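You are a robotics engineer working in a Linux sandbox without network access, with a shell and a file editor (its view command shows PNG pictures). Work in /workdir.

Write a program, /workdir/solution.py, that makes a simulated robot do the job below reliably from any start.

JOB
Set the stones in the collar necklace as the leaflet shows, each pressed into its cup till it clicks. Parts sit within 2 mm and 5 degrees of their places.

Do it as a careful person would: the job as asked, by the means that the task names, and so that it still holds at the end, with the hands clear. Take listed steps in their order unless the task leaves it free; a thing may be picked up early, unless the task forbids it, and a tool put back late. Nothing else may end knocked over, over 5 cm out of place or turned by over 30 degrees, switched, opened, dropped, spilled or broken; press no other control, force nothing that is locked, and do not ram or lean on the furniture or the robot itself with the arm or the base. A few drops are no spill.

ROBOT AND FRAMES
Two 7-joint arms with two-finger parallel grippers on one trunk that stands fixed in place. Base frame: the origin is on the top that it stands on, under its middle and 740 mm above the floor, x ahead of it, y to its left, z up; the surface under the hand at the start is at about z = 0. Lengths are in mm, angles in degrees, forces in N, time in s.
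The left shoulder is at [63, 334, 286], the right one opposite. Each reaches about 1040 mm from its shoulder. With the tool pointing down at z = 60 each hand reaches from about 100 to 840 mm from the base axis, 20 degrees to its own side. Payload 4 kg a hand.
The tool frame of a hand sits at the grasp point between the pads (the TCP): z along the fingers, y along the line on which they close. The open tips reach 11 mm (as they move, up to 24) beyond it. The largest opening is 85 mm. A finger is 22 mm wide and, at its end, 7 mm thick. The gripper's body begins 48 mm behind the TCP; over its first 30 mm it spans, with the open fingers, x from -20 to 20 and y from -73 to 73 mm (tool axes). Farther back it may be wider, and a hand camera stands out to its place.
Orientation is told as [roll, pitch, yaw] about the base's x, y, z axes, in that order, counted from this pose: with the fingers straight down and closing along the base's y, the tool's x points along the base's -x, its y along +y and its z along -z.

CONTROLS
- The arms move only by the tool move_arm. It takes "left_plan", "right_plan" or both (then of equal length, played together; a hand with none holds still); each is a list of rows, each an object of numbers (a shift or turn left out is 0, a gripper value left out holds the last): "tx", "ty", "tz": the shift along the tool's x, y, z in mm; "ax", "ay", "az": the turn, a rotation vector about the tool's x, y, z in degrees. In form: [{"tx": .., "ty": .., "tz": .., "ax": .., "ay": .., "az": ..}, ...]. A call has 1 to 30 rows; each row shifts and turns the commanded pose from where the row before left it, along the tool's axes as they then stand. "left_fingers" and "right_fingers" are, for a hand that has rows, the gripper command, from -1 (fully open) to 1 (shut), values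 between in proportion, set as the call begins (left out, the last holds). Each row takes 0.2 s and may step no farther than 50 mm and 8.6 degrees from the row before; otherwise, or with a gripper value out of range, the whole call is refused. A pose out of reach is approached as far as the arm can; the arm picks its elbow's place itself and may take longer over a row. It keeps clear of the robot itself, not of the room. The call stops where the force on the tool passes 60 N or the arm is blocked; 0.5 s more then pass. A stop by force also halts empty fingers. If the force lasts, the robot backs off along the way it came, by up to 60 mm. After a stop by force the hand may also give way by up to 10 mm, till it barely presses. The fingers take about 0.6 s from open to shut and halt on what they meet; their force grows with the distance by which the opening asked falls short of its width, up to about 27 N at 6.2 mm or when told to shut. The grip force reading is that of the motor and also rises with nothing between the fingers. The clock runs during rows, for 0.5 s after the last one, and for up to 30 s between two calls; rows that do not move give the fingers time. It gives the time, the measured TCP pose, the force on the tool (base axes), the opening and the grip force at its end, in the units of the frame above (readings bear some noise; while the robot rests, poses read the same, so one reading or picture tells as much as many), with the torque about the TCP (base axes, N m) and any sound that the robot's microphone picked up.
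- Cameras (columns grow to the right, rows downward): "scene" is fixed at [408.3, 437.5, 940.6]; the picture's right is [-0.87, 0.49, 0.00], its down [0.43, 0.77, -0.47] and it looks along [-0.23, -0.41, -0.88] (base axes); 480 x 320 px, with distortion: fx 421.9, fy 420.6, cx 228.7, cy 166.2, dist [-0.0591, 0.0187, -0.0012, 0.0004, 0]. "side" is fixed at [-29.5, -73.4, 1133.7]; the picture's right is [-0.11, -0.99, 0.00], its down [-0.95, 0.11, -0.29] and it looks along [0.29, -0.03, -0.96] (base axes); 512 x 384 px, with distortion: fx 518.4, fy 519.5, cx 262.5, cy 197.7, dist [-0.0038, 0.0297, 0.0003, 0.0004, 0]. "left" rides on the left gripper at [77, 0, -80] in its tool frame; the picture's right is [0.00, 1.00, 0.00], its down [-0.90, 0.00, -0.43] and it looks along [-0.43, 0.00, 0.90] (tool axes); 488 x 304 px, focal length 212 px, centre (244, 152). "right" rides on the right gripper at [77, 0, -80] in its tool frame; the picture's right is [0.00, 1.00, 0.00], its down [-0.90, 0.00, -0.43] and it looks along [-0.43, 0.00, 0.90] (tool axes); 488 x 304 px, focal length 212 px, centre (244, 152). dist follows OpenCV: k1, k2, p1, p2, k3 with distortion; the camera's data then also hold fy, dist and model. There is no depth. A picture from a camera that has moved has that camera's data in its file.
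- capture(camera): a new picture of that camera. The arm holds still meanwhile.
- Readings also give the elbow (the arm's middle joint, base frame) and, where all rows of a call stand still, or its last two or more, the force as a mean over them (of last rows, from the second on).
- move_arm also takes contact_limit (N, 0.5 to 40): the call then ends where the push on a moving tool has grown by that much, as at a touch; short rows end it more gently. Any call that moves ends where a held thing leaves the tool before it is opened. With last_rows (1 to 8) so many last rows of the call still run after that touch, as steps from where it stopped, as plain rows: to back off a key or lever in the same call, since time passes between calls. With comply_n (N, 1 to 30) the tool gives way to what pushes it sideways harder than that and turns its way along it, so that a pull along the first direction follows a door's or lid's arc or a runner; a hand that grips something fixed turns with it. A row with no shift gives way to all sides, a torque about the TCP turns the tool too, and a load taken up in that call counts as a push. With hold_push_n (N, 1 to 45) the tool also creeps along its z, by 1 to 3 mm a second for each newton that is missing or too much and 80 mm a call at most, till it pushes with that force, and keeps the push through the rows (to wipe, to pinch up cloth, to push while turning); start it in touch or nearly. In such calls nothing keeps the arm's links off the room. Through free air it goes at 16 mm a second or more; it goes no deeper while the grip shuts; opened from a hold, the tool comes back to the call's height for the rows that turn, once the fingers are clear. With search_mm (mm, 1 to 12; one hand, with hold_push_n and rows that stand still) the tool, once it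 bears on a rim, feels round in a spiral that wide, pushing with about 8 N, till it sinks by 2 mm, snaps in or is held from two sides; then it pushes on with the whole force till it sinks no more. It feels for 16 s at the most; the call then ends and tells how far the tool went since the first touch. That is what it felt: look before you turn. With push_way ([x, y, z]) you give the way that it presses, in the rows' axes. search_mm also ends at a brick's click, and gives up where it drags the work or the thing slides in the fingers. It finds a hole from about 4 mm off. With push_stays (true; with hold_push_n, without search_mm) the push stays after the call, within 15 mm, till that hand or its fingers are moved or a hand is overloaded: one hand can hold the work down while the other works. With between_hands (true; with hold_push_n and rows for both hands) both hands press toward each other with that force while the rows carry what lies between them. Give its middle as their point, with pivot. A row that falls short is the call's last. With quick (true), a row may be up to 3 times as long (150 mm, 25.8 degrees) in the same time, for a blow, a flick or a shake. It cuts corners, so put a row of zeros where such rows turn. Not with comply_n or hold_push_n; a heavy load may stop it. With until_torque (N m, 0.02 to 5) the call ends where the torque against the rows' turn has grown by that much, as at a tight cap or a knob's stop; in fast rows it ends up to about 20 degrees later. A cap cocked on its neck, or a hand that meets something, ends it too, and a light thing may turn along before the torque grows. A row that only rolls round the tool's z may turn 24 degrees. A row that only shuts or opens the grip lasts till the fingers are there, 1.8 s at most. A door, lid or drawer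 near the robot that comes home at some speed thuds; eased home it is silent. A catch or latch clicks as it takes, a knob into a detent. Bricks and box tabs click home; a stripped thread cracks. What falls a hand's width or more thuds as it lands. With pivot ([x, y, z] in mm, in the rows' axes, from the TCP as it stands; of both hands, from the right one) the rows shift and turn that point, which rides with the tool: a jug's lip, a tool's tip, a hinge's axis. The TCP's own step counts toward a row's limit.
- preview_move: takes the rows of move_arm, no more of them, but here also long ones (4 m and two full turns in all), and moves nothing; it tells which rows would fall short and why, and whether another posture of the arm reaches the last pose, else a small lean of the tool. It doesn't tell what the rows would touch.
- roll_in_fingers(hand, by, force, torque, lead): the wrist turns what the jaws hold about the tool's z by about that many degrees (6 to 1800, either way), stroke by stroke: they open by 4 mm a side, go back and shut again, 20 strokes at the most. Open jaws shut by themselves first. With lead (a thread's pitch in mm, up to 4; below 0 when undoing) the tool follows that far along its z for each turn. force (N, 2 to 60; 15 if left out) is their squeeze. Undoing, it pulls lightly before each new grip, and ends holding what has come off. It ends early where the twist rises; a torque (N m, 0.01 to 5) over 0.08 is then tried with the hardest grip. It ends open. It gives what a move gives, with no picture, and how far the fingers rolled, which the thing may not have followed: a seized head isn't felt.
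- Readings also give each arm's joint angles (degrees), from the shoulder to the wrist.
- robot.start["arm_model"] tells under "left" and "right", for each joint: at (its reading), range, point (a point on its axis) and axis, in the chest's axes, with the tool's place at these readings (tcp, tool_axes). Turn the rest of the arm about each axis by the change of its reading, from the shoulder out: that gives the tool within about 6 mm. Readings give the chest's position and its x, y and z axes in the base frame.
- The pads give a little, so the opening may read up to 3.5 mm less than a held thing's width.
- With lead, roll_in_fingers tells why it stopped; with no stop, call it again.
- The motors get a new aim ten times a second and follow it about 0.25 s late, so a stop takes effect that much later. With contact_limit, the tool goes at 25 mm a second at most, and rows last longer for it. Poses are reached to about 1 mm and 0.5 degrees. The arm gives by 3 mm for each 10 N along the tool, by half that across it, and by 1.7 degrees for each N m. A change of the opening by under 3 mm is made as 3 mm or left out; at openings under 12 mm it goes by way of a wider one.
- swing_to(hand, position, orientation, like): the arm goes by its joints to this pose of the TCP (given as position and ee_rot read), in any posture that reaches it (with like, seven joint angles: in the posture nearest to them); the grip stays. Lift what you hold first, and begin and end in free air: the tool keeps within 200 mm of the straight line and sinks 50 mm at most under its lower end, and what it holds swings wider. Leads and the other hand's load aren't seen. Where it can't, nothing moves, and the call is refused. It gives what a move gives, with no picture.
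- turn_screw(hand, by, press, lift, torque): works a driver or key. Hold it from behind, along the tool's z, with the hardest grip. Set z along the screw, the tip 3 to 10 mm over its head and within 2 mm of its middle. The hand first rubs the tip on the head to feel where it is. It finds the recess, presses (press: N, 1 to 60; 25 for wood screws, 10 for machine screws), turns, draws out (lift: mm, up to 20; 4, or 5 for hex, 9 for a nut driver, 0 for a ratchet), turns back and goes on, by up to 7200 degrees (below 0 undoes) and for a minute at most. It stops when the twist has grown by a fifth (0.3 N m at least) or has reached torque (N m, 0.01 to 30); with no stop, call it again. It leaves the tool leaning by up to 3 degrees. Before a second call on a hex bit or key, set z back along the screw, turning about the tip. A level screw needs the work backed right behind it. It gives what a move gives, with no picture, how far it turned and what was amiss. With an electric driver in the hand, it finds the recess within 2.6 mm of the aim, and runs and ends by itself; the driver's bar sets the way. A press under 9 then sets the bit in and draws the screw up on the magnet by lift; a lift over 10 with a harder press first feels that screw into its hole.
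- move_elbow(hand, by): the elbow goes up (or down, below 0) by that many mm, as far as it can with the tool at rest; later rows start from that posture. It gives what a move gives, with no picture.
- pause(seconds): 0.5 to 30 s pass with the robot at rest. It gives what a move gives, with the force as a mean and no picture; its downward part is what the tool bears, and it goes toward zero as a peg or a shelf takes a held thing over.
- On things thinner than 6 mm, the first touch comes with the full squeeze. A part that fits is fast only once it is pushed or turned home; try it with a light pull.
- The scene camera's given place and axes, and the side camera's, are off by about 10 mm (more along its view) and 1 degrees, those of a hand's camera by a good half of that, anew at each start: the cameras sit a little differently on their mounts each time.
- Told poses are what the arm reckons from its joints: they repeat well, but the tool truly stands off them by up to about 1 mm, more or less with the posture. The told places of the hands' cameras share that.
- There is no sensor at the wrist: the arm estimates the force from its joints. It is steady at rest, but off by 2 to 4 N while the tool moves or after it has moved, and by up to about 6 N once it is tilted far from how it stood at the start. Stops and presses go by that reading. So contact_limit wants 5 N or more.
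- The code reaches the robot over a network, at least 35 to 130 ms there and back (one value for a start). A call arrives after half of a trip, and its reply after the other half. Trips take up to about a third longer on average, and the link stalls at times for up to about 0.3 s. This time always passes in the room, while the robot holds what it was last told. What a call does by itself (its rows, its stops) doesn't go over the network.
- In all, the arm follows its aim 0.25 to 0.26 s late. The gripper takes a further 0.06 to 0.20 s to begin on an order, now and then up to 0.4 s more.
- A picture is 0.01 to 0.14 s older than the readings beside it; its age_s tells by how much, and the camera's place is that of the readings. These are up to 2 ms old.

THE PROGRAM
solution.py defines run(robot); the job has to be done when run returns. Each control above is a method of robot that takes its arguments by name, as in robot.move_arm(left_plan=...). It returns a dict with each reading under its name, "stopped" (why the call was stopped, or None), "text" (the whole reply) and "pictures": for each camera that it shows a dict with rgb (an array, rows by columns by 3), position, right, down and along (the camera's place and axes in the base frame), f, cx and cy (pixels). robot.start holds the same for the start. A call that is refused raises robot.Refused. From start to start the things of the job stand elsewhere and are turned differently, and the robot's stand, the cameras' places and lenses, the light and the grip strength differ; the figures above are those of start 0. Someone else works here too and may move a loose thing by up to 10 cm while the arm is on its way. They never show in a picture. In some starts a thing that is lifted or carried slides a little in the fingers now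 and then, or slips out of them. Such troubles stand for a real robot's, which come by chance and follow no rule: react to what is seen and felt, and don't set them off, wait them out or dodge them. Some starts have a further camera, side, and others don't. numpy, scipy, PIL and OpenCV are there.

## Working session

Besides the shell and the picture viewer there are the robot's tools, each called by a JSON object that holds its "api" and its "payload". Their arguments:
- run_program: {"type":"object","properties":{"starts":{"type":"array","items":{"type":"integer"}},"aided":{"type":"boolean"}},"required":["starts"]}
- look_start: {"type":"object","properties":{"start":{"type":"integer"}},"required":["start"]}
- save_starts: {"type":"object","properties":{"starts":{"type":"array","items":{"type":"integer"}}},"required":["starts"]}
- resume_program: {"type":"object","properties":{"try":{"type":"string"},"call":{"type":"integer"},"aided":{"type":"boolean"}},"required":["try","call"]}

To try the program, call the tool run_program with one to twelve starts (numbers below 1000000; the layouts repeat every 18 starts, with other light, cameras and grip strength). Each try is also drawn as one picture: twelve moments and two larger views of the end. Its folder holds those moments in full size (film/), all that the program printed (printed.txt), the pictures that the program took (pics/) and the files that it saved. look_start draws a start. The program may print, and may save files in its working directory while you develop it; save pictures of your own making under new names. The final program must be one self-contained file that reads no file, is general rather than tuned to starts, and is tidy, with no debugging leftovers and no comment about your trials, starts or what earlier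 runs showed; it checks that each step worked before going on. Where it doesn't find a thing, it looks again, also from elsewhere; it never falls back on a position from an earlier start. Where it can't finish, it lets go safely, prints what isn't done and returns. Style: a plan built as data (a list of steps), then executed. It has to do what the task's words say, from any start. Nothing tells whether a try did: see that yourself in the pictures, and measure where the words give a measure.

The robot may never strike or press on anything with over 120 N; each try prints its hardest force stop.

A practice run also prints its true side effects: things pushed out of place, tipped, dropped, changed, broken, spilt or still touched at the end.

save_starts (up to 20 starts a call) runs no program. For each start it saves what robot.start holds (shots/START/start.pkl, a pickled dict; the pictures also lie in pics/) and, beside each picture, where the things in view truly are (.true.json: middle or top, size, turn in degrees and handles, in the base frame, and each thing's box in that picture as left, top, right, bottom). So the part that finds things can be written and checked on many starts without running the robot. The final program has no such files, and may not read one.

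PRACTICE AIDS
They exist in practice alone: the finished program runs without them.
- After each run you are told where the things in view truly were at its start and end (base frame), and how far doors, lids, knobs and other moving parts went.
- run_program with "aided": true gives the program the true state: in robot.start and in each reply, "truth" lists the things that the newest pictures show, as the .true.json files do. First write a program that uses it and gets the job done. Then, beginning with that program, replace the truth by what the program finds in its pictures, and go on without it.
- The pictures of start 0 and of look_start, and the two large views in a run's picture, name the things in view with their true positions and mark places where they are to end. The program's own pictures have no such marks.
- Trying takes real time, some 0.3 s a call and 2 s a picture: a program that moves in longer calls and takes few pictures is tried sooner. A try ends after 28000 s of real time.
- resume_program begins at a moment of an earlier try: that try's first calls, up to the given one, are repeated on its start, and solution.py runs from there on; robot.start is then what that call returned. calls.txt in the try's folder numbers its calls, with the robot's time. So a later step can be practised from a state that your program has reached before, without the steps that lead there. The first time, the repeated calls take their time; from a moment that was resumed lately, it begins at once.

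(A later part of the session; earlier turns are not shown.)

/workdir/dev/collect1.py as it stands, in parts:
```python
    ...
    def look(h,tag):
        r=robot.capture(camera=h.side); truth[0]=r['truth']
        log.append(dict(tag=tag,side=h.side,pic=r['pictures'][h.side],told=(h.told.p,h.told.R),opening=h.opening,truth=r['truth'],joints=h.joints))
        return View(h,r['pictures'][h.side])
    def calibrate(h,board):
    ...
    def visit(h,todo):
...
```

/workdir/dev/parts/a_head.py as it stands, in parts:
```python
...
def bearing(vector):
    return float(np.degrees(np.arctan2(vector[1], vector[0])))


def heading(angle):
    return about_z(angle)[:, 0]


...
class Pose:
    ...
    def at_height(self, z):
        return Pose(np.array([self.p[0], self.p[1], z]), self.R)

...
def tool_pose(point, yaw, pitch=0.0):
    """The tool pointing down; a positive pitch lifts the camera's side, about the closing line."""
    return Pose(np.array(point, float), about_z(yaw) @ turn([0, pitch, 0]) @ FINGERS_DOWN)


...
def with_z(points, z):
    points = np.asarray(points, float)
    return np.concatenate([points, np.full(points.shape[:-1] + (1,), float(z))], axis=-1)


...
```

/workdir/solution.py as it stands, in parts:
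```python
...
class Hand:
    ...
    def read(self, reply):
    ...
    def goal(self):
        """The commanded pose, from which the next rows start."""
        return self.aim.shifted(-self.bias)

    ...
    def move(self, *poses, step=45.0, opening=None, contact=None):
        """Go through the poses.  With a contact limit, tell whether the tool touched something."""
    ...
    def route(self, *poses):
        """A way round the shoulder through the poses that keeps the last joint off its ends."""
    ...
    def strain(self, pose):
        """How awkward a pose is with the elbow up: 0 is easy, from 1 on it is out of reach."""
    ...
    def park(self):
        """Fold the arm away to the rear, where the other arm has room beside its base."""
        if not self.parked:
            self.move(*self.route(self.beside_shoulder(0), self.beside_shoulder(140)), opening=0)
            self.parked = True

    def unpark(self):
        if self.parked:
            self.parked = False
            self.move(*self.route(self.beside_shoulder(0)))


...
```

```bash
cd /workdir; cat dev/parts/b_hand.py
```

```text
# ------------------------------------------------------------------------------------------------
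# Hands and their cameras
# ------------------------------------------------------------------------------------------------

FULL_OPENING, PAD_HALF_WIDTH, PAD_THICKNESS = 85.0, 11.0, 7.0
CAMERA_IN_TOOL = np.array([77.0, 0.0, -80.0])
UPPER_ARM, FOREARM, WRIST_TO_TCP = 421.0, 314.5, 310.0
PARK_RADIUS, PARK_Z = 295.0, 300.0


def tip_reach(opening):
    """How far the fingertips stand beyond the TCP; the fingers swing on links of 57 mm."""
    return 24.4 - 57 + float(np.sqrt(57 ** 2 - (opening / 2 - 5.5) ** 2))


def finger_solids(opening):
    """The corners of the convex pieces of both fingers, in the tool frame."""
    tip, inner = tip_reach(opening), opening / 2
    pieces = [
        box_corners((-11, 11), (inner, inner + PAD_THICKNESS), (tip - 38, tip)),
        box_corners((-8, 8), (inner + 6, inner + 15), (tip - 45, tip - 6)),
        np.vstack([box_corners((-15, 15), (inner + 1, inner + 24), (tip - 38, tip - 48)),
                   box_corners((-21, 21), (4, 50 + 0.32 * opening), (-52,))]),
    ]
    return [piece * [1, side, 1] for piece in pieces for side in (1, -1)]


def sample(image, pixels):
    """Bilinear values of an image at (column, row) places."""
    flat = np.ascontiguousarray(pixels.reshape(-1, pixels.shape[-2], 2), np.float32)
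    values = cv2.remap(image, flat, None, cv2.INTER_LINEAR, borderMode=cv2.BORDER_CONSTANT)
    return values.reshape(pixels.shape[:-1] + image.shape[2:])


def fill_hull(image, pixels, value):
    hull = cv2.convexHull(np.round(np.clip(pixels, -4000, 4000) * 16).astype(np.int32))
    cv2.fillConvexPoly(image, hull, value, shift=4)


class View:
    """A picture of a hand's camera, with the tool's pose and opening at that time."""

    def __init__(self, hand, picture):
        self.hand, self.rgb = hand, picture["rgb"]
        self.focal = picture["f"]
        self.middle = np.array([picture["cx"], picture["cy"]]) - 0.5
        axes = np.column_stack([picture["right"], picture["down"], picture["along"]])
        self.told = Pose(np.array(picture["position"], float), turn(turn_vector(axes)))
        self.told_tool, self.opening = hand.told, hand.opening
        self.refresh()

    def refresh(self):
        """Apply the hand's present calibration, and mark what the fingers leave in sight."""
        self.camera = self.camera_with(self.hand.mount).shifted(-self.hand.bias)
        self.tool = self.told_tool.shifted(-self.hand.bias)
        hidden = np.zeros(self.rgb.shape[:2], np.uint8)
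        for solid in finger_solids(self.opening):
            fill_hull(hidden, self.pixels(self.tool(solid)), 1)
        self.free = 1.0 - cv2.dilate(hidden, np.ones((3, 3), np.uint8)).astype(np.float32)

    def camera_with(self, mount):
        return self.told @ Pose(mount[:3], turn(mount[3:]))

    def pixels(self, points, camera=None):
        local = (camera or self.camera).local(points)
        return local[..., :2] / np.maximum(local[..., 2:], 1.0) * self.focal + self.middle

    def rays(self, pixels):
        return with_z((np.asarray(pixels, float) - self.middle) / self.focal, 1) @ self.camera.R.T

    def on_level(self, pixels, z):
        rays = self.rays(pixels)
        return self.camera.p + rays * (z - self.camera.p[2]) / np.minimum(rays[..., 2:], -1e-3)

    def scale_at(self, point):
        """Pixels to the mm at a point."""
        return self.focal / max(self.camera.local(point)[2], 1.0)

    def shows(self, point, radius=0.0):
        around = point + with_z(polygon(radius, radius, 8), 0)
        return bool(sample(self.free, self.pixels(np.vstack([around, point]))).min() > 0.5)


class Hand:
    """One arm with its gripper and camera.  Poses are in the frame in which the board was measured."""

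    def __init__(self, robot, side):
        self.robot, self.side = robot, side
        self.outward = 1 if side == "left" else -1
        model = robot.start["arm_model"][side]
        chest = np.array(robot.start["chest position"], float)
        self.shoulder = chest + [model["point"][0][0], model["point"][0][1], model["point"][1][2]]
        self.roll_sign = np.sign(model["axis"][6][2])
        self.mount = np.zeros(6)    # the camera's shift and turn from where it is told to be
        self.bias = np.zeros(3)     # told position less true position
        self.calibrated = self.parked = False
        self.sounds = []
        self.read(robot.start)
        self.aim = self.told

    def read(self, reply):
        angles = reply[self.side + "_ee_rot"]
        self.told = Pose(np.array(reply[self.side + "_position"], float),
                         Rotation.from_euler("xyz", angles, degrees=True).as_matrix() @ FINGERS_DOWN)
        self.force = np.array(reply[self.side + "_wrist_force"], float)
        self.opening = reply[self.side + "_finger_gap"]
        self.joints = reply[self.side + "_joint angles"]
        if reply.get("heard"):
            self.sounds.append(str(reply["heard"]))

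    @property
    def pose(self):
        return self.told.shifted(-self.bias)

    @property
    def goal(self):
        """The commanded pose, from which the next rows start."""
        return self.aim.shifted(-self.bias)

    def look(self):
        return View(self, self.robot.capture(camera=self.side)["pictures"][self.side])

    def rows(self, poses, step=45.0, angle=8.0):
        """The rows that lead through these poses, each with the commanded pose at its end."""
        rows, at = [], self.aim
        for pose in poses:
            shift = pose.p + self.bias - at.p
            spin = turn_vector(at.R.T @ pose.R)
            if np.linalg.norm(spin) < 0.02:
                spin = np.zeros(3)
            count = int(np.ceil(max(np.linalg.norm(shift) / step, np.linalg.norm(spin) / angle, 1)))
            for _ in range(count):
                values = np.concatenate([shift @ at.R, spin]) / count
                at = Pose(at.p + shift / count, at.R @ turn(spin / count))
                rows.append((dict(zip(("tx", "ty", "tz", "ax", "ay", "az"), values.tolist())), at))
        return rows

    def move(self, *poses, step=45.0, opening=None, contact=None):
        """Go through the poses.  With a contact limit, tell whether the tool touched something."""
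        rows = self.rows(poses, step)
        options = {} if contact is None else {"contact_limit": contact}
        if opening is not None:
            options[self.side + "_fingers"] = float(1 - 2 * opening / FULL_OPENING)
        for first in range(0, len(rows), 30):
            part = rows[first:first + 30]
            reply = self.robot.move_arm(**{self.side + "_plan": [row for row, _ in part]}, **options)
            self.read(reply)
            self.aim = part[-1][1]
            short = [text for key, text in reply.items() if "out of reach" in key]
            if reply["stopped"] or short:
                if contact is not None and "as much as was asked" in (reply["stopped"] or ""):
                    way = unit(part[-1][1].p - part[0][1].p + 1e-6 * UP)
                    self.aim = self.aim.shifted(way * ((self.told.p - self.aim.p) @ way))
                    return True
                self.aim = self.told
                raise Trouble(reply["stopped"] or f"the {self.side} arm fell short: {short[0]}")
        return False

    def grip(self, opening):
        self.move(self.goal, opening=opening)

    def lower_to(self, z, contact=6.0):
        return self.move(self.goal.at_height(z), step=2.0, contact=contact)

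    def polar(self, pose):
        """Radius and bearing from the shoulder, height, yaw against that bearing, and lean."""
        offset = pose.p - self.shoulder
        yaw, lean = yaw_and_lean(pose.R)
        return np.array([np.hypot(*offset[:2]), bearing(offset), pose.p[2],
                         (yaw - bearing(offset)) % 360, *lean])

    def from_polar(self, values):
        radius, direction, z, twist = values[:4]
        point = with_z((self.shoulder + radius * heading(direction))[:2], z)
        return Pose(point, about_z(direction + twist) @ turn(values[4:]) @ FINGERS_DOWN)

    def route(self, *poses):
        """A way round the shoulder through the poses that keeps the last joint off its ends."""
        at = self.polar(self.goal)
        by_joint = 180 + self.roll_sign * self.joints[6]
        if np.linalg.norm(at[4:]) < 15:
            at[3] = by_joint + wrap(at[3] - by_joint)
        way = []
        for pose in poses:
            to = self.polar(pose)
            change = to - at
            arc = np.radians(abs(change[1])) * max(at[0], to[0])
            angle = np.hypot(change[1] + change[3], np.linalg.norm(change[4:]))
            count = int(np.ceil(max(np.hypot(arc, np.hypot(change[0], change[2])) / 42, angle / 7.5, 1)))
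            way += [self.from_polar(at + change * i / count) for i in range(1, count + 1)]
            at = to
        return way

    def can_follow(self, way):
        """Ask the robot whether the arm gets along this way."""
        keep = np.unique(np.linspace(0, len(way) - 1, min(len(way), 24)).round().astype(int))
        rows = self.rows([way[i] for i in keep], step=1000.0, angle=180.0)
        reply = self.robot.preview_move(**{self.side + "_plan": [row for row, _ in rows]})
        return not any("fall short" in key for key in reply)

    def strain(self, pose):
        """How awkward a pose is with the elbow up: 0 is easy, from 1 on it is out of reach."""
        to_wrist = pose.p - WRIST_TO_TCP * pose.R[:, 2] - self.shoulder
        span = np.linalg.norm(to_wrist)
        if not 250 < span < 725:
            return 2.0
        pitch_axis = unit(np.cross(UP, to_wrist))
        drop = np.arccos((span ** 2 + FOREARM ** 2 - UPPER_ARM ** 2) / (2 * span * FOREARM))
        forearm = turn(pitch_axis * np.degrees(drop)) @ to_wrist / span
        bend_axis = unit(np.cross(forearm, pose.R[:, 2]))
        bend = angle_between(forearm, pose.R[:, 2])
        swivel = angle_between(bend_axis, pitch_axis)
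        roll = angle_between(bend_axis, -pose.R[:, 1])
        return max(0.0, (290 - span) / 40, (span - 680) / 45, (25 - bend) / 18, (bend - 95) / 17,
                   (swivel - 80) / 40, (roll - 120) / 35)

    def beside_shoulder(self, direction):
        twist = 90 if self.polar(self.goal)[3] < 180 else 270
        return self.from_polar(np.array([PARK_RADIUS, self.outward * direction, PARK_Z, twist, 0, 0, 0]))

    def park(self):
        """Fold the arm away to the rear, where the other arm has room beside its base."""
        if not self.parked:
            self.move(*self.route(self.beside_shoulder(0), self.beside_shoulder(140)), opening=0)
            self.parked = True

    def unpark(self):
        if self.parked:
            self.parked = False
            self.move(*self.route(self.beside_shoulder(0)))
```

```bash
cd /workdir; cat dev/parts/c_necklace.py; cat dev/collect1.py; cat dev/show.py; cat dev/truths.py
```

```text
# ------------------------------------------------------------------------------------------------
# Seeing the necklace
# ------------------------------------------------------------------------------------------------

CUP_OUTLINES = {kind: grown(outline, RIM_WIDTH) for kind, outline in OUTLINES.items()}


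@dataclass(eq=False)
class Cup:
    step: int
    kind: str
    place: np.ndarray       # in the board's frame, at the height of the rim
    filled: bool = False


def board_pose(x, y, yaw):
    """The board's frame: under the middle of the neck ring, x toward the pendant."""
    return Pose(np.array([x, y, 0.0]), about_z(yaw))


def brightness(view):
    return cv2.GaussianBlur(view.rgb.astype(np.float32) @ np.float32([0.7, 0.3, 0]), (0, 0), 0.5)


def level_grid(xs, ys, z):
    return with_z(np.stack(np.meshgrid(xs, ys, indexing="ij"), axis=-1), z)


def match_necklace(view, cups, around, reach, yaws, scales=(1.0,)):
    """Slide the pattern of the cups over the rectified picture; the best match and its score."""
    cell, corner = 2.0, np.array([10.0, -100.0])
    pattern = np.zeros((86 * 4, 101 * 4), np.uint8)
    for cup in cups:
        fill_hull(pattern, ((CUP_OUTLINES[cup.kind] + cup.place[:2] - corner) / cell * 4 + 1.5)[:, ::-1], 255)
    pattern = cv2.resize(pattern, (101, 86), interpolation=cv2.INTER_AREA).astype(np.float32)
    pattern = cv2.GaussianBlur(pattern, (0, 0), 0.8)
    image = np.sqrt(brightness(view))
    image = np.where(view.free > 0.5, image, np.percentile(image, 10)).astype(np.float32)
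    centre = corner + np.array(pattern.shape) * cell / 2
    xs, ys = (np.arange(-reach, size * cell + reach, cell) for size in pattern.shape)
    best = (-1.0, None, 1.0)
    for yaw, scale in itertools.product(yaws, scales):
        frame = Pose(with_z(around[:2], 0), about_z(yaw))
        grid = level_grid((xs + corner[0] - centre[0]) * scale, (ys + corner[1] - centre[1]) * scale, RIM_Z)
        flat = cv2.GaussianBlur(sample(image, view.pixels(frame(grid))), (0, 0), 0.6)
        _, score, _, (column, row) = cv2.minMaxLoc(cv2.matchTemplate(flat, pattern, cv2.TM_CCOEFF_NORMED))
        if score > best[0]:
            origin = frame(with_z((np.array([xs[row], ys[column]]) - centre) * scale, 0))
            best = (score, board_pose(origin[0], origin[1], yaw), scale)
    return best


def measure_cup(view, image, board, kind, place, reach=2.0):
    """Fit a cup's bright rim near its expected place; the cup's middle, or None."""
    points, normals = along_outline(CUP_OUTLINES[kind], 48)
    design = np.column_stack([normals, np.ones(len(normals))])
    fit = np.zeros(3)       # shift along and across, and swelling by glare
    for span in (reach, 1.3, 1.0):
        offsets = np.arange(-span - 0.4, span + 0.41, 0.1)
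        line = (points + place[:2] + fit[:2])[:, None] + normals[:, None] * (offsets + fit[2])[:, None]
        pixels = view.pixels(board(with_z(line, RIM_Z)))
        profile = sample(image, pixels)
        fall = profile[:, :-8] - profile[:, 8:]
        peak = fall.argmax(axis=1)
        seen = (sample(view.free, pixels).min(axis=1) > 0.5) & (fall.max(axis=1) > 4)
        seen &= (peak > 0) & (peak < fall.shape[1] - 1)
        if seen.mean() < 0.6:
            return None
        found, weights = offsets[4:-4][peak], seen.astype(float)
        for _ in range(8):
            change = np.linalg.lstsq(design * weights[:, None], found * weights, rcond=None)[0]
            misses = found - design @ change
            weights = seen / np.sqrt(1 + (misses / 0.25) ** 2)
        fit += change
    if (seen & (abs(misses) < 0.5)).mean() < 0.62 or abs(fit[2]) > 0.8:
        return None
    return board(place + [fit[0], fit[1], 0])


def sight_cups(view, board, cups, scale=1.0, reach=2.0):
    """The empty cups that a picture shows, as pairs of cup and pixel."""
    image, sightings = brightness(view), []
    for cup in cups:
        middle = measure_cup(view, image, board, cup.kind, cup.place * [scale, scale, 1], reach)
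        if middle is not None:
            sightings.append((cup, view.pixels(middle)))
    return sightings


def adjust(sighted, board):
    """The camera's mount and the board's pose that best explain the cups in several pictures."""
    def misses(values):
        pose, parts = board_pose(*values[6:9]), [values[:6] / [6, 6, 10, 1, 1, 1]]
        for (view, sightings), error in zip(sighted, values[9:].reshape(-1, 6)):
            camera = view.camera_with(values[:6]).shifted(-view.hand.bias) @ Pose(error[:3], turn(error[3:]))
            pixels = view.pixels(pose([cup.place for cup, _ in sightings]), camera)
            parts += [(pixels - [pixel for _, pixel in sightings]).ravel() / 0.15,
                      error / [0.25, 0.25, 0.25, 0.04, 0.04, 0.04]]
        return np.concatenate(parts)

    start = np.concatenate([sighted[0][0].hand.mount, board.p[:2], [bearing(board.R[:, 0])],
                            np.zeros(6 * len(sighted))])
    result = least_squares(misses, start, loss="soft_l1", f_scale=2.0, max_nfev=40)
    return result.x[:6], board_pose(*result.x[6:9]), float(np.median(abs(result.fun)))


import pickle, time
def run(robot):
    log=[]; out=dict(log=log,hands={})
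    hands={s:Hand(robot,s) for s in ('left','right')}
    cups=[Cup(st,k,np.array([u,v,RIM_Z])) for st,k,u,v in PLAN]
    truth=[robot.start['truth']]
    def look(h,tag):
        r=robot.capture(camera=h.side); truth[0]=r['truth']
        log.append(dict(tag=tag,side=h.side,pic=r['pictures'][h.side],told=(h.told.p,h.told.R),opening=h.opening,truth=r['truth'],joints=h.joints))
        return View(h,r['pictures'][h.side])
    def calibrate(h,board):
        t=time.process_time()
        if board is None:
            h.move(*h.route(tool_pose([330,-80,260],180)),opening=85)
            v=look(h,'find')
            sc,board,s=match_necklace(v,cups,np.array([260,-80.]),160,np.arange(0,360,5))
            print('match',sc,board.p,bearing(board.R[:,0]),time.process_time()-t)
        sighted=[]
        tw=(60,130,200,280)
        if h.polar(h.goal)[3]>180: tw=tw[::-1]
        for twist in tw:
            mid=board([95,0,0]); yaw=bearing(mid-h.shoulder)+twist
            pose=tool_pose(with_z((mid+heading(yaw)*20)[:2],125),yaw)
            h.move(*h.route(pose),opening=85)
            v=look(h,'cal')
            y0=bearing(board.R[:,0])
            sc,b,s=match_necklace(v,cups,board([96,0,0]),24,y0+np.arange(-4,5,1.),(1.,) if sighted else np.arange(.9,1.11,.02))
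            sg=sight_cups(v,b,cups,s,3.)
            sighted.append((v,sg))
            h.mount,board,q=adjust(sighted,board)
            for v,_ in sighted: v.refresh()
            print(h.side,round(sc,2),round(s,2),len(sg),h.mount.round(2),board.p.round(2),round(bearing(board.R[:,0]),2),round(q,2),'strain',round(h.strain(pose),2),h.joints,round(time.process_time()-t,1))
        yaw=bearing(board.p-h.shoulder)+180
        h.move(*h.route(tool_pose(with_z(board.p[:2],70),yaw)),opening=0)
        h.move(h.goal.at_height(51),step=15); h.lower_to(42,5)
        h.bias[2]=h.pose.p[2]-PAD_Z-tip_reach(0); print('touch',h.told.p,h.force,h.bias)
        h.move(h.goal.at_height(90))
        sighted=[(v,sight_cups(v,board,cups)) for v,_ in sighted]
        h.mount,board,q=adjust(sighted,board)
        print('final',[len(s) for _,s in sighted],h.mount.round(2),board.p.round(2),round(bearing(board.R[:,0]),2),round(q,2))
        out['hands'][h.side]=(h.mount,h.bias,board.p,board.R)
        return board
    def visit(h,todo):
        left=[]
        for t in todo:
            t=min([u for u in truth[0] if u['name']==t['name']] or [t],key=lambda u:np.linalg.norm(np.subtract(u['centre'],t['centre'])))
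            c=np.array(t['centre']); done=0
            odd=t['tilt']>3
            for back,pref in ((10,0),(60,70),(10,180))[:3 if odd else 2]:
                opts=[]
                tw0=h.polar(h.goal)[3]
                for tw in range(50,320,20):
                    yaw=bearing(c-h.shoulder)+tw
                    pose=tool_pose(with_z((c+heading(yaw)*back)[:2],66),yaw)
                    cam=pose(CAMERA_IN_TOOL)
                    d=min(min(np.hypot(*(q[:2]-o))-r for o,r in (((0,0),75),((60,0),70),((60,330),70),((60,-330),70))) for q in (cam,pose.p))
                    if h.strain(pose)<1 and d>25: opts.append((abs(abs(tw-tw0)-pref),tw,pose))
                for _,_,pose in sorted(opts,key=lambda o:o[:2])[:2]:
                    z=66 if min(pose.p[0],h.goal.p[0])>190 or np.linalg.norm(pose.p-h.goal.p)<30 else 200
                    via=[] if z==66 else [h.goal.at_height(z),pose.at_height(z)]
                    way=h.route(*via,pose)
                    if h.can_follow(way):
                        h.move(*way,opening=40); look(h,('close',t['name'],tuple(c))); done+=1; break
                    else: print('no way',t['name'],c)
            if not done: left.append(t)
        return left
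    try:
        L,R=hands['left'],hands['right']
        R.park(); print(R.joints)
        board=calibrate(L,None)
        for p in ([330,100],[330,-330],[200,-230],[200,90]):
            L.move(*L.route(L.goal.at_height(200),tool_pose([*p,200],180)),opening=85); look(L,'survey')
        st=sorted([t for t in truth[0] if 'stone' in t['name']],key=lambda t:-t['centre'][1])
        rest=visit(L,st)
        L.move(L.goal.at_height(220)); L.park(); print(L.joints); R.unpark()
        calibrate(R,board)
        print('left over',visit(R,rest[::-1]))
    finally:
        pickle.dump(out,open('log.pkl','wb'))
import sys,cv2,numpy as np
def grid(ims,cols,scale=1,labels=None,interp=cv2.INTER_CUBIC):
    ims=[cv2.resize(i,None,fx=scale,fy=scale,interpolation=interp) for i in ims]
    H=max(i.shape[0] for i in ims);W=max(i.shape[1] for i in ims)
    rows=(len(ims)+cols-1)//cols
    m=np.zeros((rows*H,cols*W,3),np.uint8)
    for k,i in enumerate(ims):
        i=i.copy()
        if labels: cv2.putText(i,str(labels[k]),(3,14),0,0.45,(255,255,0),1)
        m[k//cols*H:k//cols*H+i.shape[0],k%cols*W:k%cols*W+i.shape[1]]=i
    return m
def save(name,m): cv2.imwrite(name,np.ascontiguousarray(m[...,::-1]))
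import json,glob,sys
for s in map(int,sys.argv[1:]):
    T={}
    for f in glob.glob(f'shots/{s}/pics/*.true.json'):
        for t in json.load(open(f))['things']:
            T[(t['name'],tuple(t['centre']))]=t
    print('---',s,len(T))
    print('; '.join(f"{t['name'].split()[0][:4]} {int(t['centre'][0])},{int(t['centre'][1])},{int(t['centre'][2])} y{t.get('yaw')}"+(f" TILT{t.get('tilt')} {t['size']} {t['foot_top_z']}" if t.get('tilt',0) else '') for k,t in sorted(T.items())))
    ex=set(k for t in T.values() for k in t)-{'name','centre','size','yaw','tilt','foot_top_z','box'}
    if ex: print(ex)
```

{"api": "run_program", "payload": {"starts": [1], "aided": true}}

```text
start 1: the program crashed; ended at 40 s after 19 calls; force stops 0; side effects: none; picture: runs/008_start1/film.png
truly, at the start (base frame, mm): pearl stone middle [142.0, 237.0, 6.0], turned 88.0 degrees; round stone middle [135.0, -259.0, 6.0], turned -120.0 degrees; pearl stone middle [238.0, 157.0, 16.0], turned 21.0 degrees; round stone middle [211.0, -272.0, 16.0], turned -52.0 degrees; pearl stone middle [214.0, 112.0, 16.0], turned -90.0 degrees; round stone middle [233.0, -429.0, 16.0], turned -31.0 degrees; pearl stone middle [207.0, 49.0, 16.0], turned -22.0 degrees; oval stone middle [226.0, 254.0, 6.0], turned 57.0 degrees; square stone middle [283.0, 273.0, 6.0], turned 130.0 degrees; oval stone middle [287.0, -377.0, 16.0], turned -124.0 degrees; oval stone middle [287.0, -429.0, 16.0], turned -131.0 degrees; square stone middle [168.0, 46.0, 6.0], turned 107.0 degrees; oval stone middle [233.0, -377.0, 16.0], turned -145.0 degrees; hexagon stone middle [133.0, 127.0, 6.0], turned 62.0 degrees; teardrop stone middle [288.0, -273.0, 16.0], turned -88.0 degrees;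 necklace leaflet middle [601.0, -122.0, 133.0], turned -89.0 degrees
truly, at the end (base frame, mm): pearl stone middle [142.0, 237.0, 6.0], turned 88.0 degrees; round stone middle [135.0, -259.0, 6.0], turned -120.0 degrees; pearl stone middle [238.0, 157.0, 16.0], turned 21.0 degrees; round stone middle [211.0, -272.0, 16.0], turned -52.0 degrees; pearl stone middle [214.0, 112.0, 16.0], turned -90.0 degrees; round stone middle [233.0, -429.0, 16.0], turned -31.0 degrees; pearl stone middle [207.0, 49.0, 16.0], turned -22.0 degrees; oval stone middle [226.0, 254.0, 6.0], turned 57.0 degrees; square stone middle [283.0, 273.0, 6.0], turned 130.0 degrees; oval stone middle [287.0, -377.0, 16.0], turned -124.0 degrees; oval stone middle [287.0, -429.0, 16.0], turned -131.0 degrees; square stone middle [168.0, 46.0, 6.0], turned 107.0 degrees; oval stone middle [233.0, -377.0, 16.0], turned -145.0 degrees; hexagon stone middle [133.0, 127.0, 6.0], turned 62.0 degrees; teardrop stone middle [288.0, -273.0, 16.0], turned -88.0 degrees; collar necklace middle [344.0, -118.0, 25.0], turned -90.0 degrees
[-74.8, -4.4, 62.8, 110.0, 3.9, 72.3, -93.8]
match 0.7864517569541931 [ 404. -115.    0.] 180.0 0.46387790500000015
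left 0.62 1.06 2 [ 0.   -1.88 13.09  0.14 -0.17 -0.08] [ 400.43 -115.56    0.  ] 179.82 0.02 strain 0.0 [83.9, 41.1, 35.3, 88.7, -26.1, 58.6, -80.8] 0.7
left 0.59 1.0 13 [ 0.9  -1.59 14.94  0.11  0.58  0.23] [ 401.84 -118.82    0.  ] 179.56 0.19 strain 0.0 [70.7, 35.3, 13.8, 93.5, -10.0, 52.3, -11.9] 0.8
left 0.72 1.0 15 [ 0.65 -1.16 14.97  0.31  0.65  0.14] [ 402.   -118.48    0.  ] 179.71 0.36 strain 0.0 [56.4, 36.4, -4.3, 91.0, 3.1, 52.6, 49.5] 0.9
left 0.79 1.0 15 [ 0.84 -1.16 14.93  0.32  0.6   0.11] [ 402.  -118.5    0. ] 179.73 0.33 strain 0.05 [45.1, 41.3, -23.9, 85.5, 18.5, 57.0, 107.4] 1.0
touch [ 401.6 -118.6   45.7] [1.  0.3 1.4] [ 0.          0.         -0.43402859]
final [13, 13, 15, 15] [ 0.99 -1.45 15.27  0.27  0.55  0.09] [ 401.98 -118.52    0.  ] 179.71 0.39
Traceback (most recent call last):
  File "solution.py", line 586, in run
    L.move(*L.route(L.goal.at_height(200),tool_pose([*p,200],180)),opening=85); look(L,'survey')
    ~~~~~~^^^^^^^^^^^^^^^^^^^^^^^^^^^^^^^^^^^^^^^^^^^^^^^^^^^^^^^^^^^^^^^^^^^^
  File "solution.py", line 332, in move
    raise Trouble(reply["stopped"] or f"the {self.side} arm fell short: {short[0]}")
<run_path>.Trouble: the left arm fell short: row 13 (row 13: joint 4 at its end (1 is at the shoulder); short by 14.0 mm and 0.0 degrees)
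```

```bash
cd /workdir; cut -c1-260 runs/008_start1/calls.txt | tail -22; python -c "
import pickle
L=pickle.load(open('runs/008_start1/log.pkl','rb'))['log']
for e in L: print(e['tag'],e['told'][0],e['joints'])
s=pickle.load(open('shots/1/start.pkl','rb'))
print(s['arm_model']['left'])
"
```

```text
1 6.6 s move_arm
2 7.7 s move_arm
3 13.1 s move_arm
4 13.2 s capture
5 15.5 s move_arm
6 15.7 s capture
7 18.8 s move_arm
8 18.9 s capture
9 21.6 s move_arm
10 21.8 s capture
11 24.5 s move_arm
12 24.6 s capture
13 29.1 s move_arm
14 30.2 s move_arm
15 32.0 s move_arm
16 32.8 s move_arm
17 35.9 s move_arm
18 36.1 s capture
19 40.4 s move_arm
find [330.1 -79.8 261. ] [74.5, 28.3, 29.2, 80.6, -14.0, 74.9, -44.5]
cal [ 293.9 -127.1  125.2] [83.9, 41.1, 35.3, 88.7, -26.1, 58.6, -80.8]
cal [ 290.5 -101.6  125.9] [70.7, 35.3, 13.8, 93.5, -10.0, 52.3, -11.9]
cal [314.3 -99.6 124.7] [56.4, 36.4, -4.3, 91.0, 3.1, 52.6, 49.5]
cal [ 326.5 -118.1  125.2] [45.1, 41.3, -23.9, 85.5, 18.5, 57.0, 107.4]
survey [329.4  99.8 200.1] [61.4, 14.0, 26.1, 113.3, -7.9, 54.1, -31.4]
{'at': [32.49, 42.43, -8.6, 45.93, 5.81, 91.96, 141.36], 'range': [[-175.0, 175.0], [-126.0, 126.0], [-175.0, 175.0], [2.0, 145.0], [-175.0, 175.0], [-117.0, 117.0], [-175.0, 175.0]], 'point': [[60.0, 330.0, -128.3], [62.9, 334.5, 0.0], [186.0, 263.7, 155.3], [301.8, 182.5, 311.2], [460.5, 47.4, 319.0], [543.0, -18.9, 322.6], [542.9, -19.0, 155.1]], 'axis': [[0.0, 0.0, -1.0], [0.5372, 0.8435, 0.0], [0.5691, -0.3624, 0.7381], [0.6242, 0.7747, -0.1009], [0.7804, -0.6244, 0.0341], [0.6247, 0.7808, 0.0002], [0.0001, 0.0002, -1.0]], 'slides': [False, False, False, False, False, False, False], 'tcp': [542.9, -19.0, 13.1], 'tool_axes': [[-1.0, 0.0004, -0.0001], [0.0004, 1.0, 0.0002], [0.0001, 0.0002, -1.0]]}
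```

View /workdir/runs/008_start1/film.png

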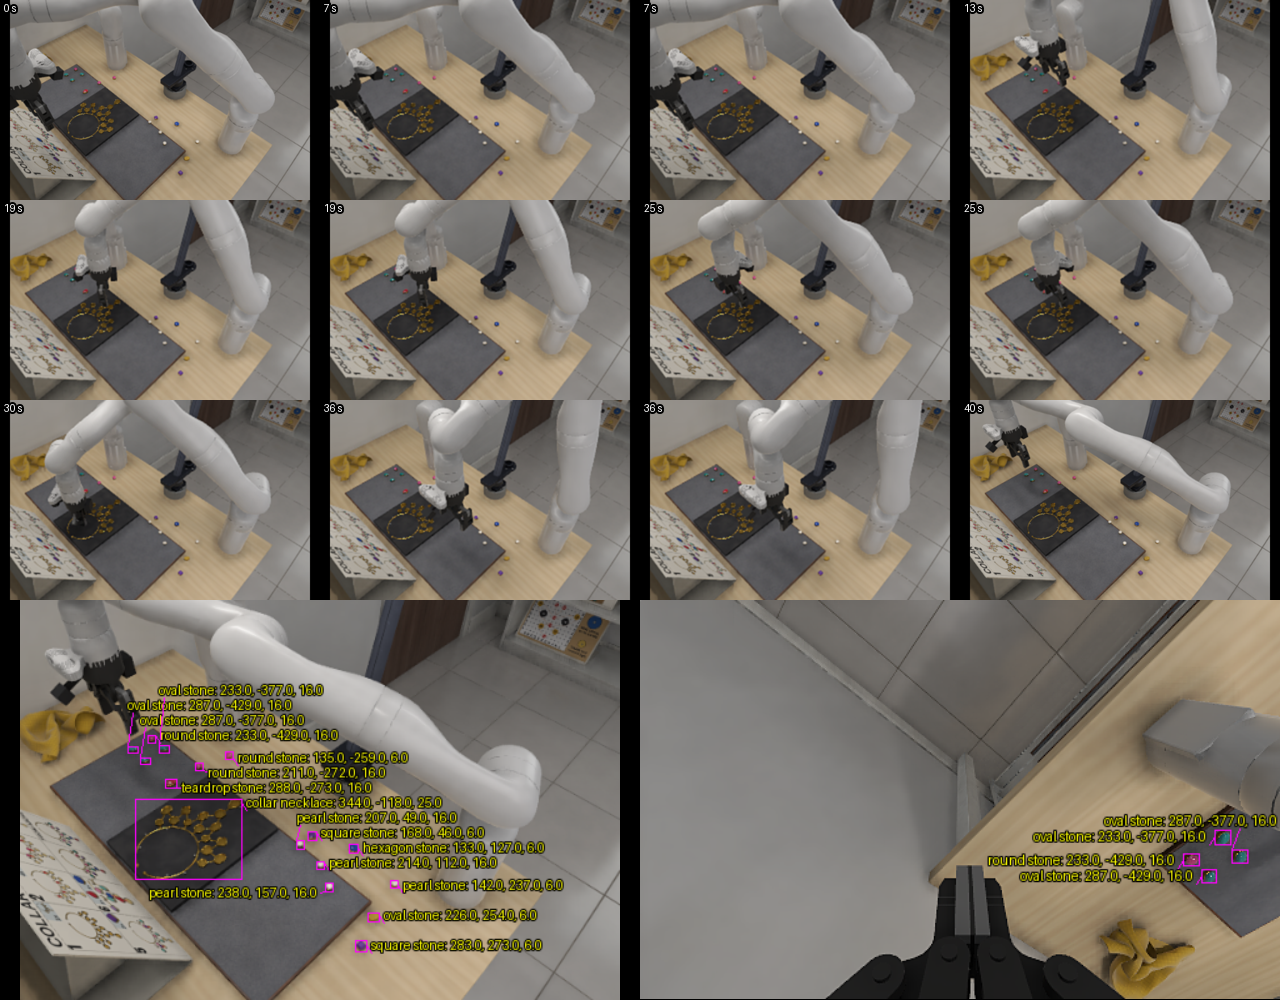

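```bash
cd /workdir; cat dev/t3.py | head -60; cat dev/t4.py | head -60; ls runs/002_start1; cat runs/002_start1/printed.txt | cut -c1-250 | head -80
```

```text
import sys; sys.path.insert(0,'dev')
from neck1 import *
ims=[]
for s in range(18):
    d=pickle.load(open(f'shots/{s}/start.pkl','rb'))
    p=max([d['pictures'][c] for c in ('scene','side')],key=lambda p:-p['along'][2])
    X,Y=np.meshgrid(np.arange(560,-60,-2.),np.arange(420,-620,-2.),indexing='ij')
    P=np.stack([X,Y,X*0+15],-1)-p['position'];z=P@p['along']
    q=np.stack([P@p['right']/z,P@p['down']/z],-1);r2=(q**2).sum(-1,keepdims=True);q=q*(1+p['dist'][0]*r2+p['dist'][1]*r2**2)
    ims.append(cv2.remap(p['rgb'],(q[...,0]*p['f']+p['cx']).astype('f4'),(q[...,1]*p['fy']+p['cy']).astype('f4'),cv2.INTER_CUBIC))
save('dev/a.png',grid(ims,4,.9,list(range(18))))
import pickle,numpy as np
exec(''.join(open(f).read() for f in ['dev/parts/a_head.py','dev/parts/b_hand.py']))
class Rb: start=pickle.load(open('shots/0/start.pkl','rb'))
h=Hand(Rb,'left')
L=pickle.load(open('runs/005_start0/log.pkl','rb'))
for l in L[:17]:
    h.read(l['reading']);print(h.polar(h.pose).round(0),h.joints,round(h.strain(h.pose),2))
h=Hand(Rb,'right');print(h.polar(h.pose).round(0),h.joints,h.strain(h.pose),h.shoulder)
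picscat: runs/002_start1/printed.txt: No such file or directory
```

```bash
cd /workdir; python dev/truths.py $(seq 0 17)
```

```text
--- 0 16
hexa 284,145,16 y-83.0; neck 575,-53,133 y-93.0; oval 183,-377,16 y-145.0; oval 199,210,16 y41.0; oval 237,-429,16 y-131.0; oval 237,-377,16 y-124.0; pear 94,49,6 y-49.0; pear 114,2,6 y76.0; pear 259,272,6 y171.0; pear 262,86,16 y54.0; roun 107,-223,6 y11.0; roun 183,-429,16 y-31.0; roun 218,-336,16 y81.0; squa 244,162,16 y-60.0; squa 255,34,16 y-123.0; tear 238,-273,16 y-88.0
--- 1 16
hexa 133,127,6 y62.0; neck 601,-122,133 y-89.0; oval 226,254,6 y57.0 TILT180 [15.0, 22.0, 12.0] [0.0, 12.0]; oval 233,-377,16 y-145.0; oval 287,-429,16 y-131.0; oval 287,-377,16 y-124.0; pear 142,237,6 y88.0; pear 207,49,16 y-22.0; pear 214,112,16 y-90.0; pear 238,157,16 y21.0; roun 135,-259,6 y-120.0; roun 211,-272,16 y-52.0; roun 233,-429,16 y-31.0; squa 168,46,6 y107.0; squa 283,273,6 y130.0; tear 288,-273,16 y-88.0
--- 2 16
hexa 274,210,16 y-117.0; neck 619,-113,133 y-92.0; oval 233,-377,16 y-145.0; oval 287,-429,16 y-131.0; oval 287,-377,16 y-124.0; oval 306,275,6 y143.0; pear 136,35,6 y51.0; pear 178,277,6 y28.0; pear 180,244,6 y-81.0; pear 225,227,16 y72.0; roun 106,-249,6 y176.0; roun 218,-300,16 y168.0; roun 233,-429,16 y-31.0; squa 156,106,6 y81.0; squa 179,122,6 y42.0 TILT180 [18.0, 18.0, 12.0] [0.0, 12.0]; tear 288,-273,16 y-88.0
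--- 3 16
hexa 250,73,16 y-60.0; neck 610,-122,133 y-91.0; oval 233,-377,16 y-145.0; oval 244,146,16 y-107.0; oval 287,-429,16 y-131.0; oval 287,-377,16 y-124.0; pear 171,210,6 y91.0; pear 175,-5,6 y-173.0; pear 234,262,6 y155.0; pear 259,219,16 y171.0; roun 168,-256,6 y117.0; roun 233,-429,16 y-31.0; roun 246,-301,16 y7.0; squa 136,75,6 y-105.0; squa 162,147,6 y137.0; tear 288,-273,16 y-88.0
--- 4 16
hexa 337,144,16 y23.0; neck 616,-119,133 y-86.0; oval 158,-7,6 y8.0; oval 233,-377,16 y-145.0; oval 287,-429,16 y-131.0; oval 287,-377,16 y-124.0; pear 144,31,6 y85.0; pear 190,89,7 y95.0 TILT90 [14.0, 14.0, 12.0] [-2.0, 15.0]; pear 226,17,16 y-129.0; pear 248,274,6 y81.0; roun 94,-232,6 y128.0; roun 136,-268,6 y-137.0; roun 233,-429,16 y-31.0; squa 228,203,16 y106.0; squa 337,231,16 y139.0; tear 288,-273,16 y-88.0
--- 5 16
hexa 200,19,16 y-144.0; neck 570,-7,133 y-87.0; oval 89,52,6 y3.0; oval 183,-377,16 y-145.0; oval 237,-429,16 y-131.0; oval 237,-377,16 y-124.0; pear 139,40,6 y167.0; pear 179,272,6 y133.0; pear 217,204,16 y-177.0; pear 252,240,6 y-141.0; roun 47,-245,6 y92.0; roun 88,-232,6 y140.0; roun 183,-429,16 y-31.0; squa 87,123,6 y118.0; squa 144,223,6 y15.0; tear 238,-273,16 y-88.0
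--- 6 16
hexa 196,226,11 y86.0 TILT50 [18.0, 21.0, 12.0] [-2.0, 24.0]; oval 157,21,6 y165.0; oval 233,-377,16 y-145.0; oval 287,-429,16 y-131.0; oval 287,-377,16 y-124.0; pear 139,107,6 y87.0; pear 170,156,6 y-35.0; pear 221,181,16 y-176.0; pear 298,258,6 y-146.0; poli 368,-625,18 yNone; roun 127,-255,6 y-45.0; roun 153,-303,6 y-63.0; roun 233,-429,16 y-31.0; squa 136,258,6 y-152.0; squa 149,70,6 y-50.0; tear 288,-273,16 y-88.0
{'own_corners', 'corners', 'lies_open', 'top_z'}
--- 7 16
hexa 325,216,16 y94.0; neck 615,-96,133 y-90.0; oval 233,-377,16 y-145.0; oval 271,228,16 y34.0; oval 287,-429,16 y-131.0; oval 287,-377,16 y-124.0; pear 137,119,6 y14.0; pear 169,83,6 y-156.0; pear 186,164,6 y173.0; pear 192,298,6 y-114.0; roun 166,-264,6 y-128.0; roun 233,-429,16 y-31.0; roun 258,-317,16 y90.0; squa 248,181,16 y-7.0; squa 324,142,16 y42.0; tear 288,-273,16 y-88.0
--- 8 16
hexa 222,283,6 y9.0; oval 233,-377,16 y-145.0; oval 278,229,16 y35.0; oval 287,-429,16 y-131.0; oval 287,-377,16 y-124.0; pear 151,238,6 y11.0; pear 196,271,7 y-9.0 TILT90 [14.0, 14.0, 12.0] [-2.0, 15.0]; pear 258,273,6 y33.0; pear 334,129,16 y168.0; poli 368,-625,18 yNone; roun 88,-247,6 y78.0; roun 169,-321,6 y-174.0; roun 233,-429,16 y-31.0; squa 159,96,6 y167.0; squa 277,21,16 y-130.0; tear 288,-273,16 y-88.0
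{'own_corners', 'corners', 'lies_open', 'top_z'}
--- 9 16
hexa 216,103,16 y101.0; neck 610,-208,133 y-87.0; oval 160,124,6 y-101.0; oval 233,-377,16 y-145.0; oval 287,-429,16 y-131.0; oval 287,-377,16 y-124.0; pear 141,251,6 y53.0; pear 236,25,16 y-166.0; pear 268,53,16 y-176.0; pear 303,198,16 y-83.0; roun 126,-289,6 y-53.0; roun 233,-429,16 y-31.0; roun 261,-336,16 y-154.0; squa 234,202,16 y-106.0; squa 279,297,6 y131.0; tear 288,-273,16 y-88.0
--- 10 16
hexa 160,149,6 y30.0; oval 135,63,6 y19.0; oval 233,-377,16 y-145.0; oval 287,-429,16 y-131.0; oval 287,-377,16 y-124.0; pear 151,242,6 y8.0; pear 169,72,7 y-85.0 TILT90 [14.0, 14.0, 12.0] [-2.0, 15.0]; pear 269,229,16 y35.0; pear 293,268,6 y139.0; poli 368,-625,18 yNone; roun 81,-256,6 y-146.0; roun 157,-333,6 y-114.0; roun 233,-429,16 y-31.0; squa 193,272,6 y-4.0; squa 324,186,16 y-86.0; tear 288,-273,16 y-88.0
{'own_corners', 'corners', 'lies_open', 'top_z'}
--- 11 16
hexa 266,256,6 y-13.0; oval 171,164,6 y31.0; oval 233,-377,16 y-145.0; oval 287,-429,16 y-131.0; oval 287,-377,16 y-124.0; pear 133,149,6 y89.0; pear 152,-10,6 y154.0; pear 156,33,6 y129.0; pear 246,56,16 y25.0; poli 368,-625,18 yNone; roun 150,-281,6 y-49.0; roun 233,-429,16 y-31.0; roun 278,-324,16 y67.0; squa 163,273,6 y-61.0; squa 167,84,6 y-53.0; tear 288,-273,16 y-88.0
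{'own_corners', 'corners', 'lies_open', 'top_z'}
--- 12 16
hexa 112,21,6 y-143.0; neck 563,-99,133 y-93.0; oval 183,-377,16 y-145.0; oval 220,29,16 y51.0; oval 237,-429,16 y-131.0; oval 237,-377,16 y-124.0; pear 143,291,6 y-58.0; pear 196,274,6 y-10.0; pear 245,276,6 y121.0; pear 260,129,16 y52.0; roun 117,-233,6 y0.0; roun 183,-429,16 y-31.0; roun 183,-325,16 y-119.0; squa 121,69,6 y106.0; squa 186,230,16 y103.0; tear 238,-273,16 y-88.0
--- 13 16
hexa 211,251,6 y-84.0; neck 623,-127,133 y-87.0; oval 164,252,6 y-124.0; oval 233,-377,16 y-145.0; oval 287,-429,16 y-131.0; oval 287,-377,16 y-124.0; pear 157,121,6 y-129.0; pear 194,64,6 y-176.0; pear 253,260,6 y5.0; pear 280,132,16 y52.0; roun 147,-291,6 y-22.0; roun 179,-322,6 y-140.0 TILT180 [18.0, 18.0, 12.0] [0.0, 12.0]; roun 233,-429,16 y-31.0; squa 212,102,16 y164.0; squa 323,285,6 y108.0; tear 288,-273,16 y-88.0
--- 14 16
hexa 149,149,6 y-87.0; neck 615,-132,133 y-92.0; oval 228,292,6 y169.0; oval 233,-377,16 y-145.0; oval 287,-429,16 y-131.0; oval 287,-377,16 y-124.0; pear 168,223,6 y-139.0; pear 189,30,7 y-95.0 TILT90 [14.0, 14.0, 12.0] [-2.0, 15.0]; pear 224,129,16 y71.0; pear 268,83,16 y-176.0; roun 133,-222,6 y132.0; roun 233,-429,16 y-31.0; roun 264,-327,16 y-173.0; squa 159,-2,6 y-150.0; squa 265,117,16 y-166.0; tear 288,-273,16 y-88.0
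--- 15 16
hexa 269,228,16 y164.0; oval 157,196,16 y-124.0; oval 183,-377,16 y-145.0; oval 237,-429,16 y-131.0; oval 237,-377,16 y-124.0; pear 120,192,6 y-98.0; pear 122,139,6 y177.0; pear 130,92,6 y78.0 TILT180 [14.0, 14.0, 12.0] [0.0, 12.0]; pear 191,264,7 y177.0 TILT90 [14.0, 14.0, 12.0] [-2.0, 15.0]; poli 318,-625,18 yNone; roun 13,-241,6 y-164.0; roun 107,-241,6 y-33.0; roun 183,-429,16 y-31.0; squa 230,184,16 y163.0; squa 280,111,16 y5.0; tear 238,-273,16 y-88.0
{'own_corners', 'corners', 'lies_open', 'top_z'}
--- 16 16
hexa 207,23,16 y66.0; oval 179,154,6 y36.0; oval 233,-377,16 y-145.0; oval 287,-429,16 y-131.0; oval 287,-377,16 y-124.0; pear 160,252,6 y108.0; pear 230,149,16 y22.0; pear 323,263,6 y51.0; pear 329,225,16 y-33.0; poli 368,-625,18 yNone; roun 99,-249,6 y150.0; roun 232,-304,16 y166.0; roun 233,-429,16 y-31.0; squa 144,80,6 y66.0; squa 145,24,6 y107.0; tear 288,-273,16 y-88.0
{'own_corners', 'corners', 'lies_open', 'top_z'}
--- 17 16
hexa 173,49,6 y-82.0; neck 607,-160,133 y-89.0; oval 150,96,6 y100.0; oval 233,-377,16 y-145.0; oval 287,-429,16 y-131.0; oval 287,-377,16 y-124.0; pear 161,149,6 y46.0; pear 236,48,16 y-53.0; pear 326,149,16 y-49.0; pear 335,269,6 y-98.0; poli 368,-625,18 yNone; roun 148,-273,6 y26.0; roun 156,-326,6 y-17.0; squa 188,272,6 y-22.0; squa 319,213,16 y-22.0; tear 288,-273,16 y-88.0
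{'own_corners', 'corners', 'lies_open', 'top_z'}
```

```bash
cd /workdir; python - <<'E'
s=open('dev/collect1.py').read()
s=s.replace("""        for p in ([330,100],[330,-330],[200,-230],[200,90]):
            L.move(*L.route(L.goal.at_height(200),tool_pose([*p,200],180)),opening=85); look(L,'survey')
        st=sorted([t for t in truth[0] if 'stone' in t['name']],key=lambda t:-t['centre'][1])
        rest=visit(L,st)
        L.move(L.goal.at_height(220)); L.park(); print(L.joints); R.unpark()
        calibrate(R,board)
        print('left over',visit(R,rest[::-1]))
""","""        def survey(h):
            for x,y,yaw in ((330,60,180),(330,280,160),(210,300,150),(210,130,180)):
                pose=tool_pose([x,-h.outward*y,140],180+h.outward*(180-yaw))
                h.move(*h.route(h.goal.at_height(140),pose),opening=85); look(h,'survey'); print(round(h.strain(pose),2),h.joints)
        survey(L)
        st=sorted([t for t in allst.values()],key=lambda t:-t['centre'][1])
        rest=visit(L,[t for t in st if t['centre'][1]<-100])
        L.move(L.goal.at_height(220)); L.park(); print(L.joints); R.unpark()
        calibrate(R,board); survey(R)
        st=sorted([t for t in allst.values()],key=lambda t:t['centre'][1])
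        print('left over',rest,visit(R,[t for t in st if t['centre'][1]>=-100]))
""")
s=s.replace("truth[0]=r['truth']\n","truth[0]=r['truth']\n        for t in r['truth']:\n            if 'stone' in t['name']: allst[tuple(t['centre'])]=t\n")
s=s.replace("    def look(h,tag):","    allst={tuple(t['centre']):t for t in truth[0] if 'stone' in t['name']}\n    def look(h,tag):")
s=s.replace("""                for tw in range(50,320,20):
                    yaw=bearing(c-h.shoulder)+tw
                    pose=tool_pose(with_z((c+heading(yaw)*back)[:2],66),yaw)
""","""                for tw,pitch in itertools.product(range(30,340,20),(0,-15,15,25,-22)):
                    yaw=bearing(c-h.shoulder)+tw
                    pose=tool_pose(with_z((c+heading(yaw)*back)[:2],62),yaw,pitch)
""")
s=s.replace("opts.append((abs(abs(tw-tw0)-pref),tw,pose))","opts.append((abs(abs(tw-tw0)-pref)+abs(pitch)*4,tw,pose))")
s=s.replace("z=66 if","z=62 if").replace("if z==66","if z==62").replace("<30 else 200","<30 else 130")
s=s.replace("if h.strain(pose)<1 and","if h.strain(pose)<.9 and")
open('dev/collect1.py','w').write(s)
E
cat dev/parts/[abc]_*.py dev/collect1.py > solution.py; grep -n "def tool_pose" -A3 solution.py; python - <<'E'
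import numpy as np
exec(open('/workdir/dev/parts/a_head.py').read())
p=tool_pose([0,0,0],0,30); print(p([77,0,-80]),p.R[:,2])
E
```

```text
134:def tool_pose(point, yaw, pitch=0.0):
135-    """The tool pointing down; a positive pitch lifts the camera's side, about the closing line."""
136-    return Pose(np.array(point, float), about_z(yaw) @ turn([0, pitch, 0]) @ FINGERS_DOWN)
137-
[-26.68395609   0.         107.7820323 ] [-0.5        0.        -0.8660254]
```

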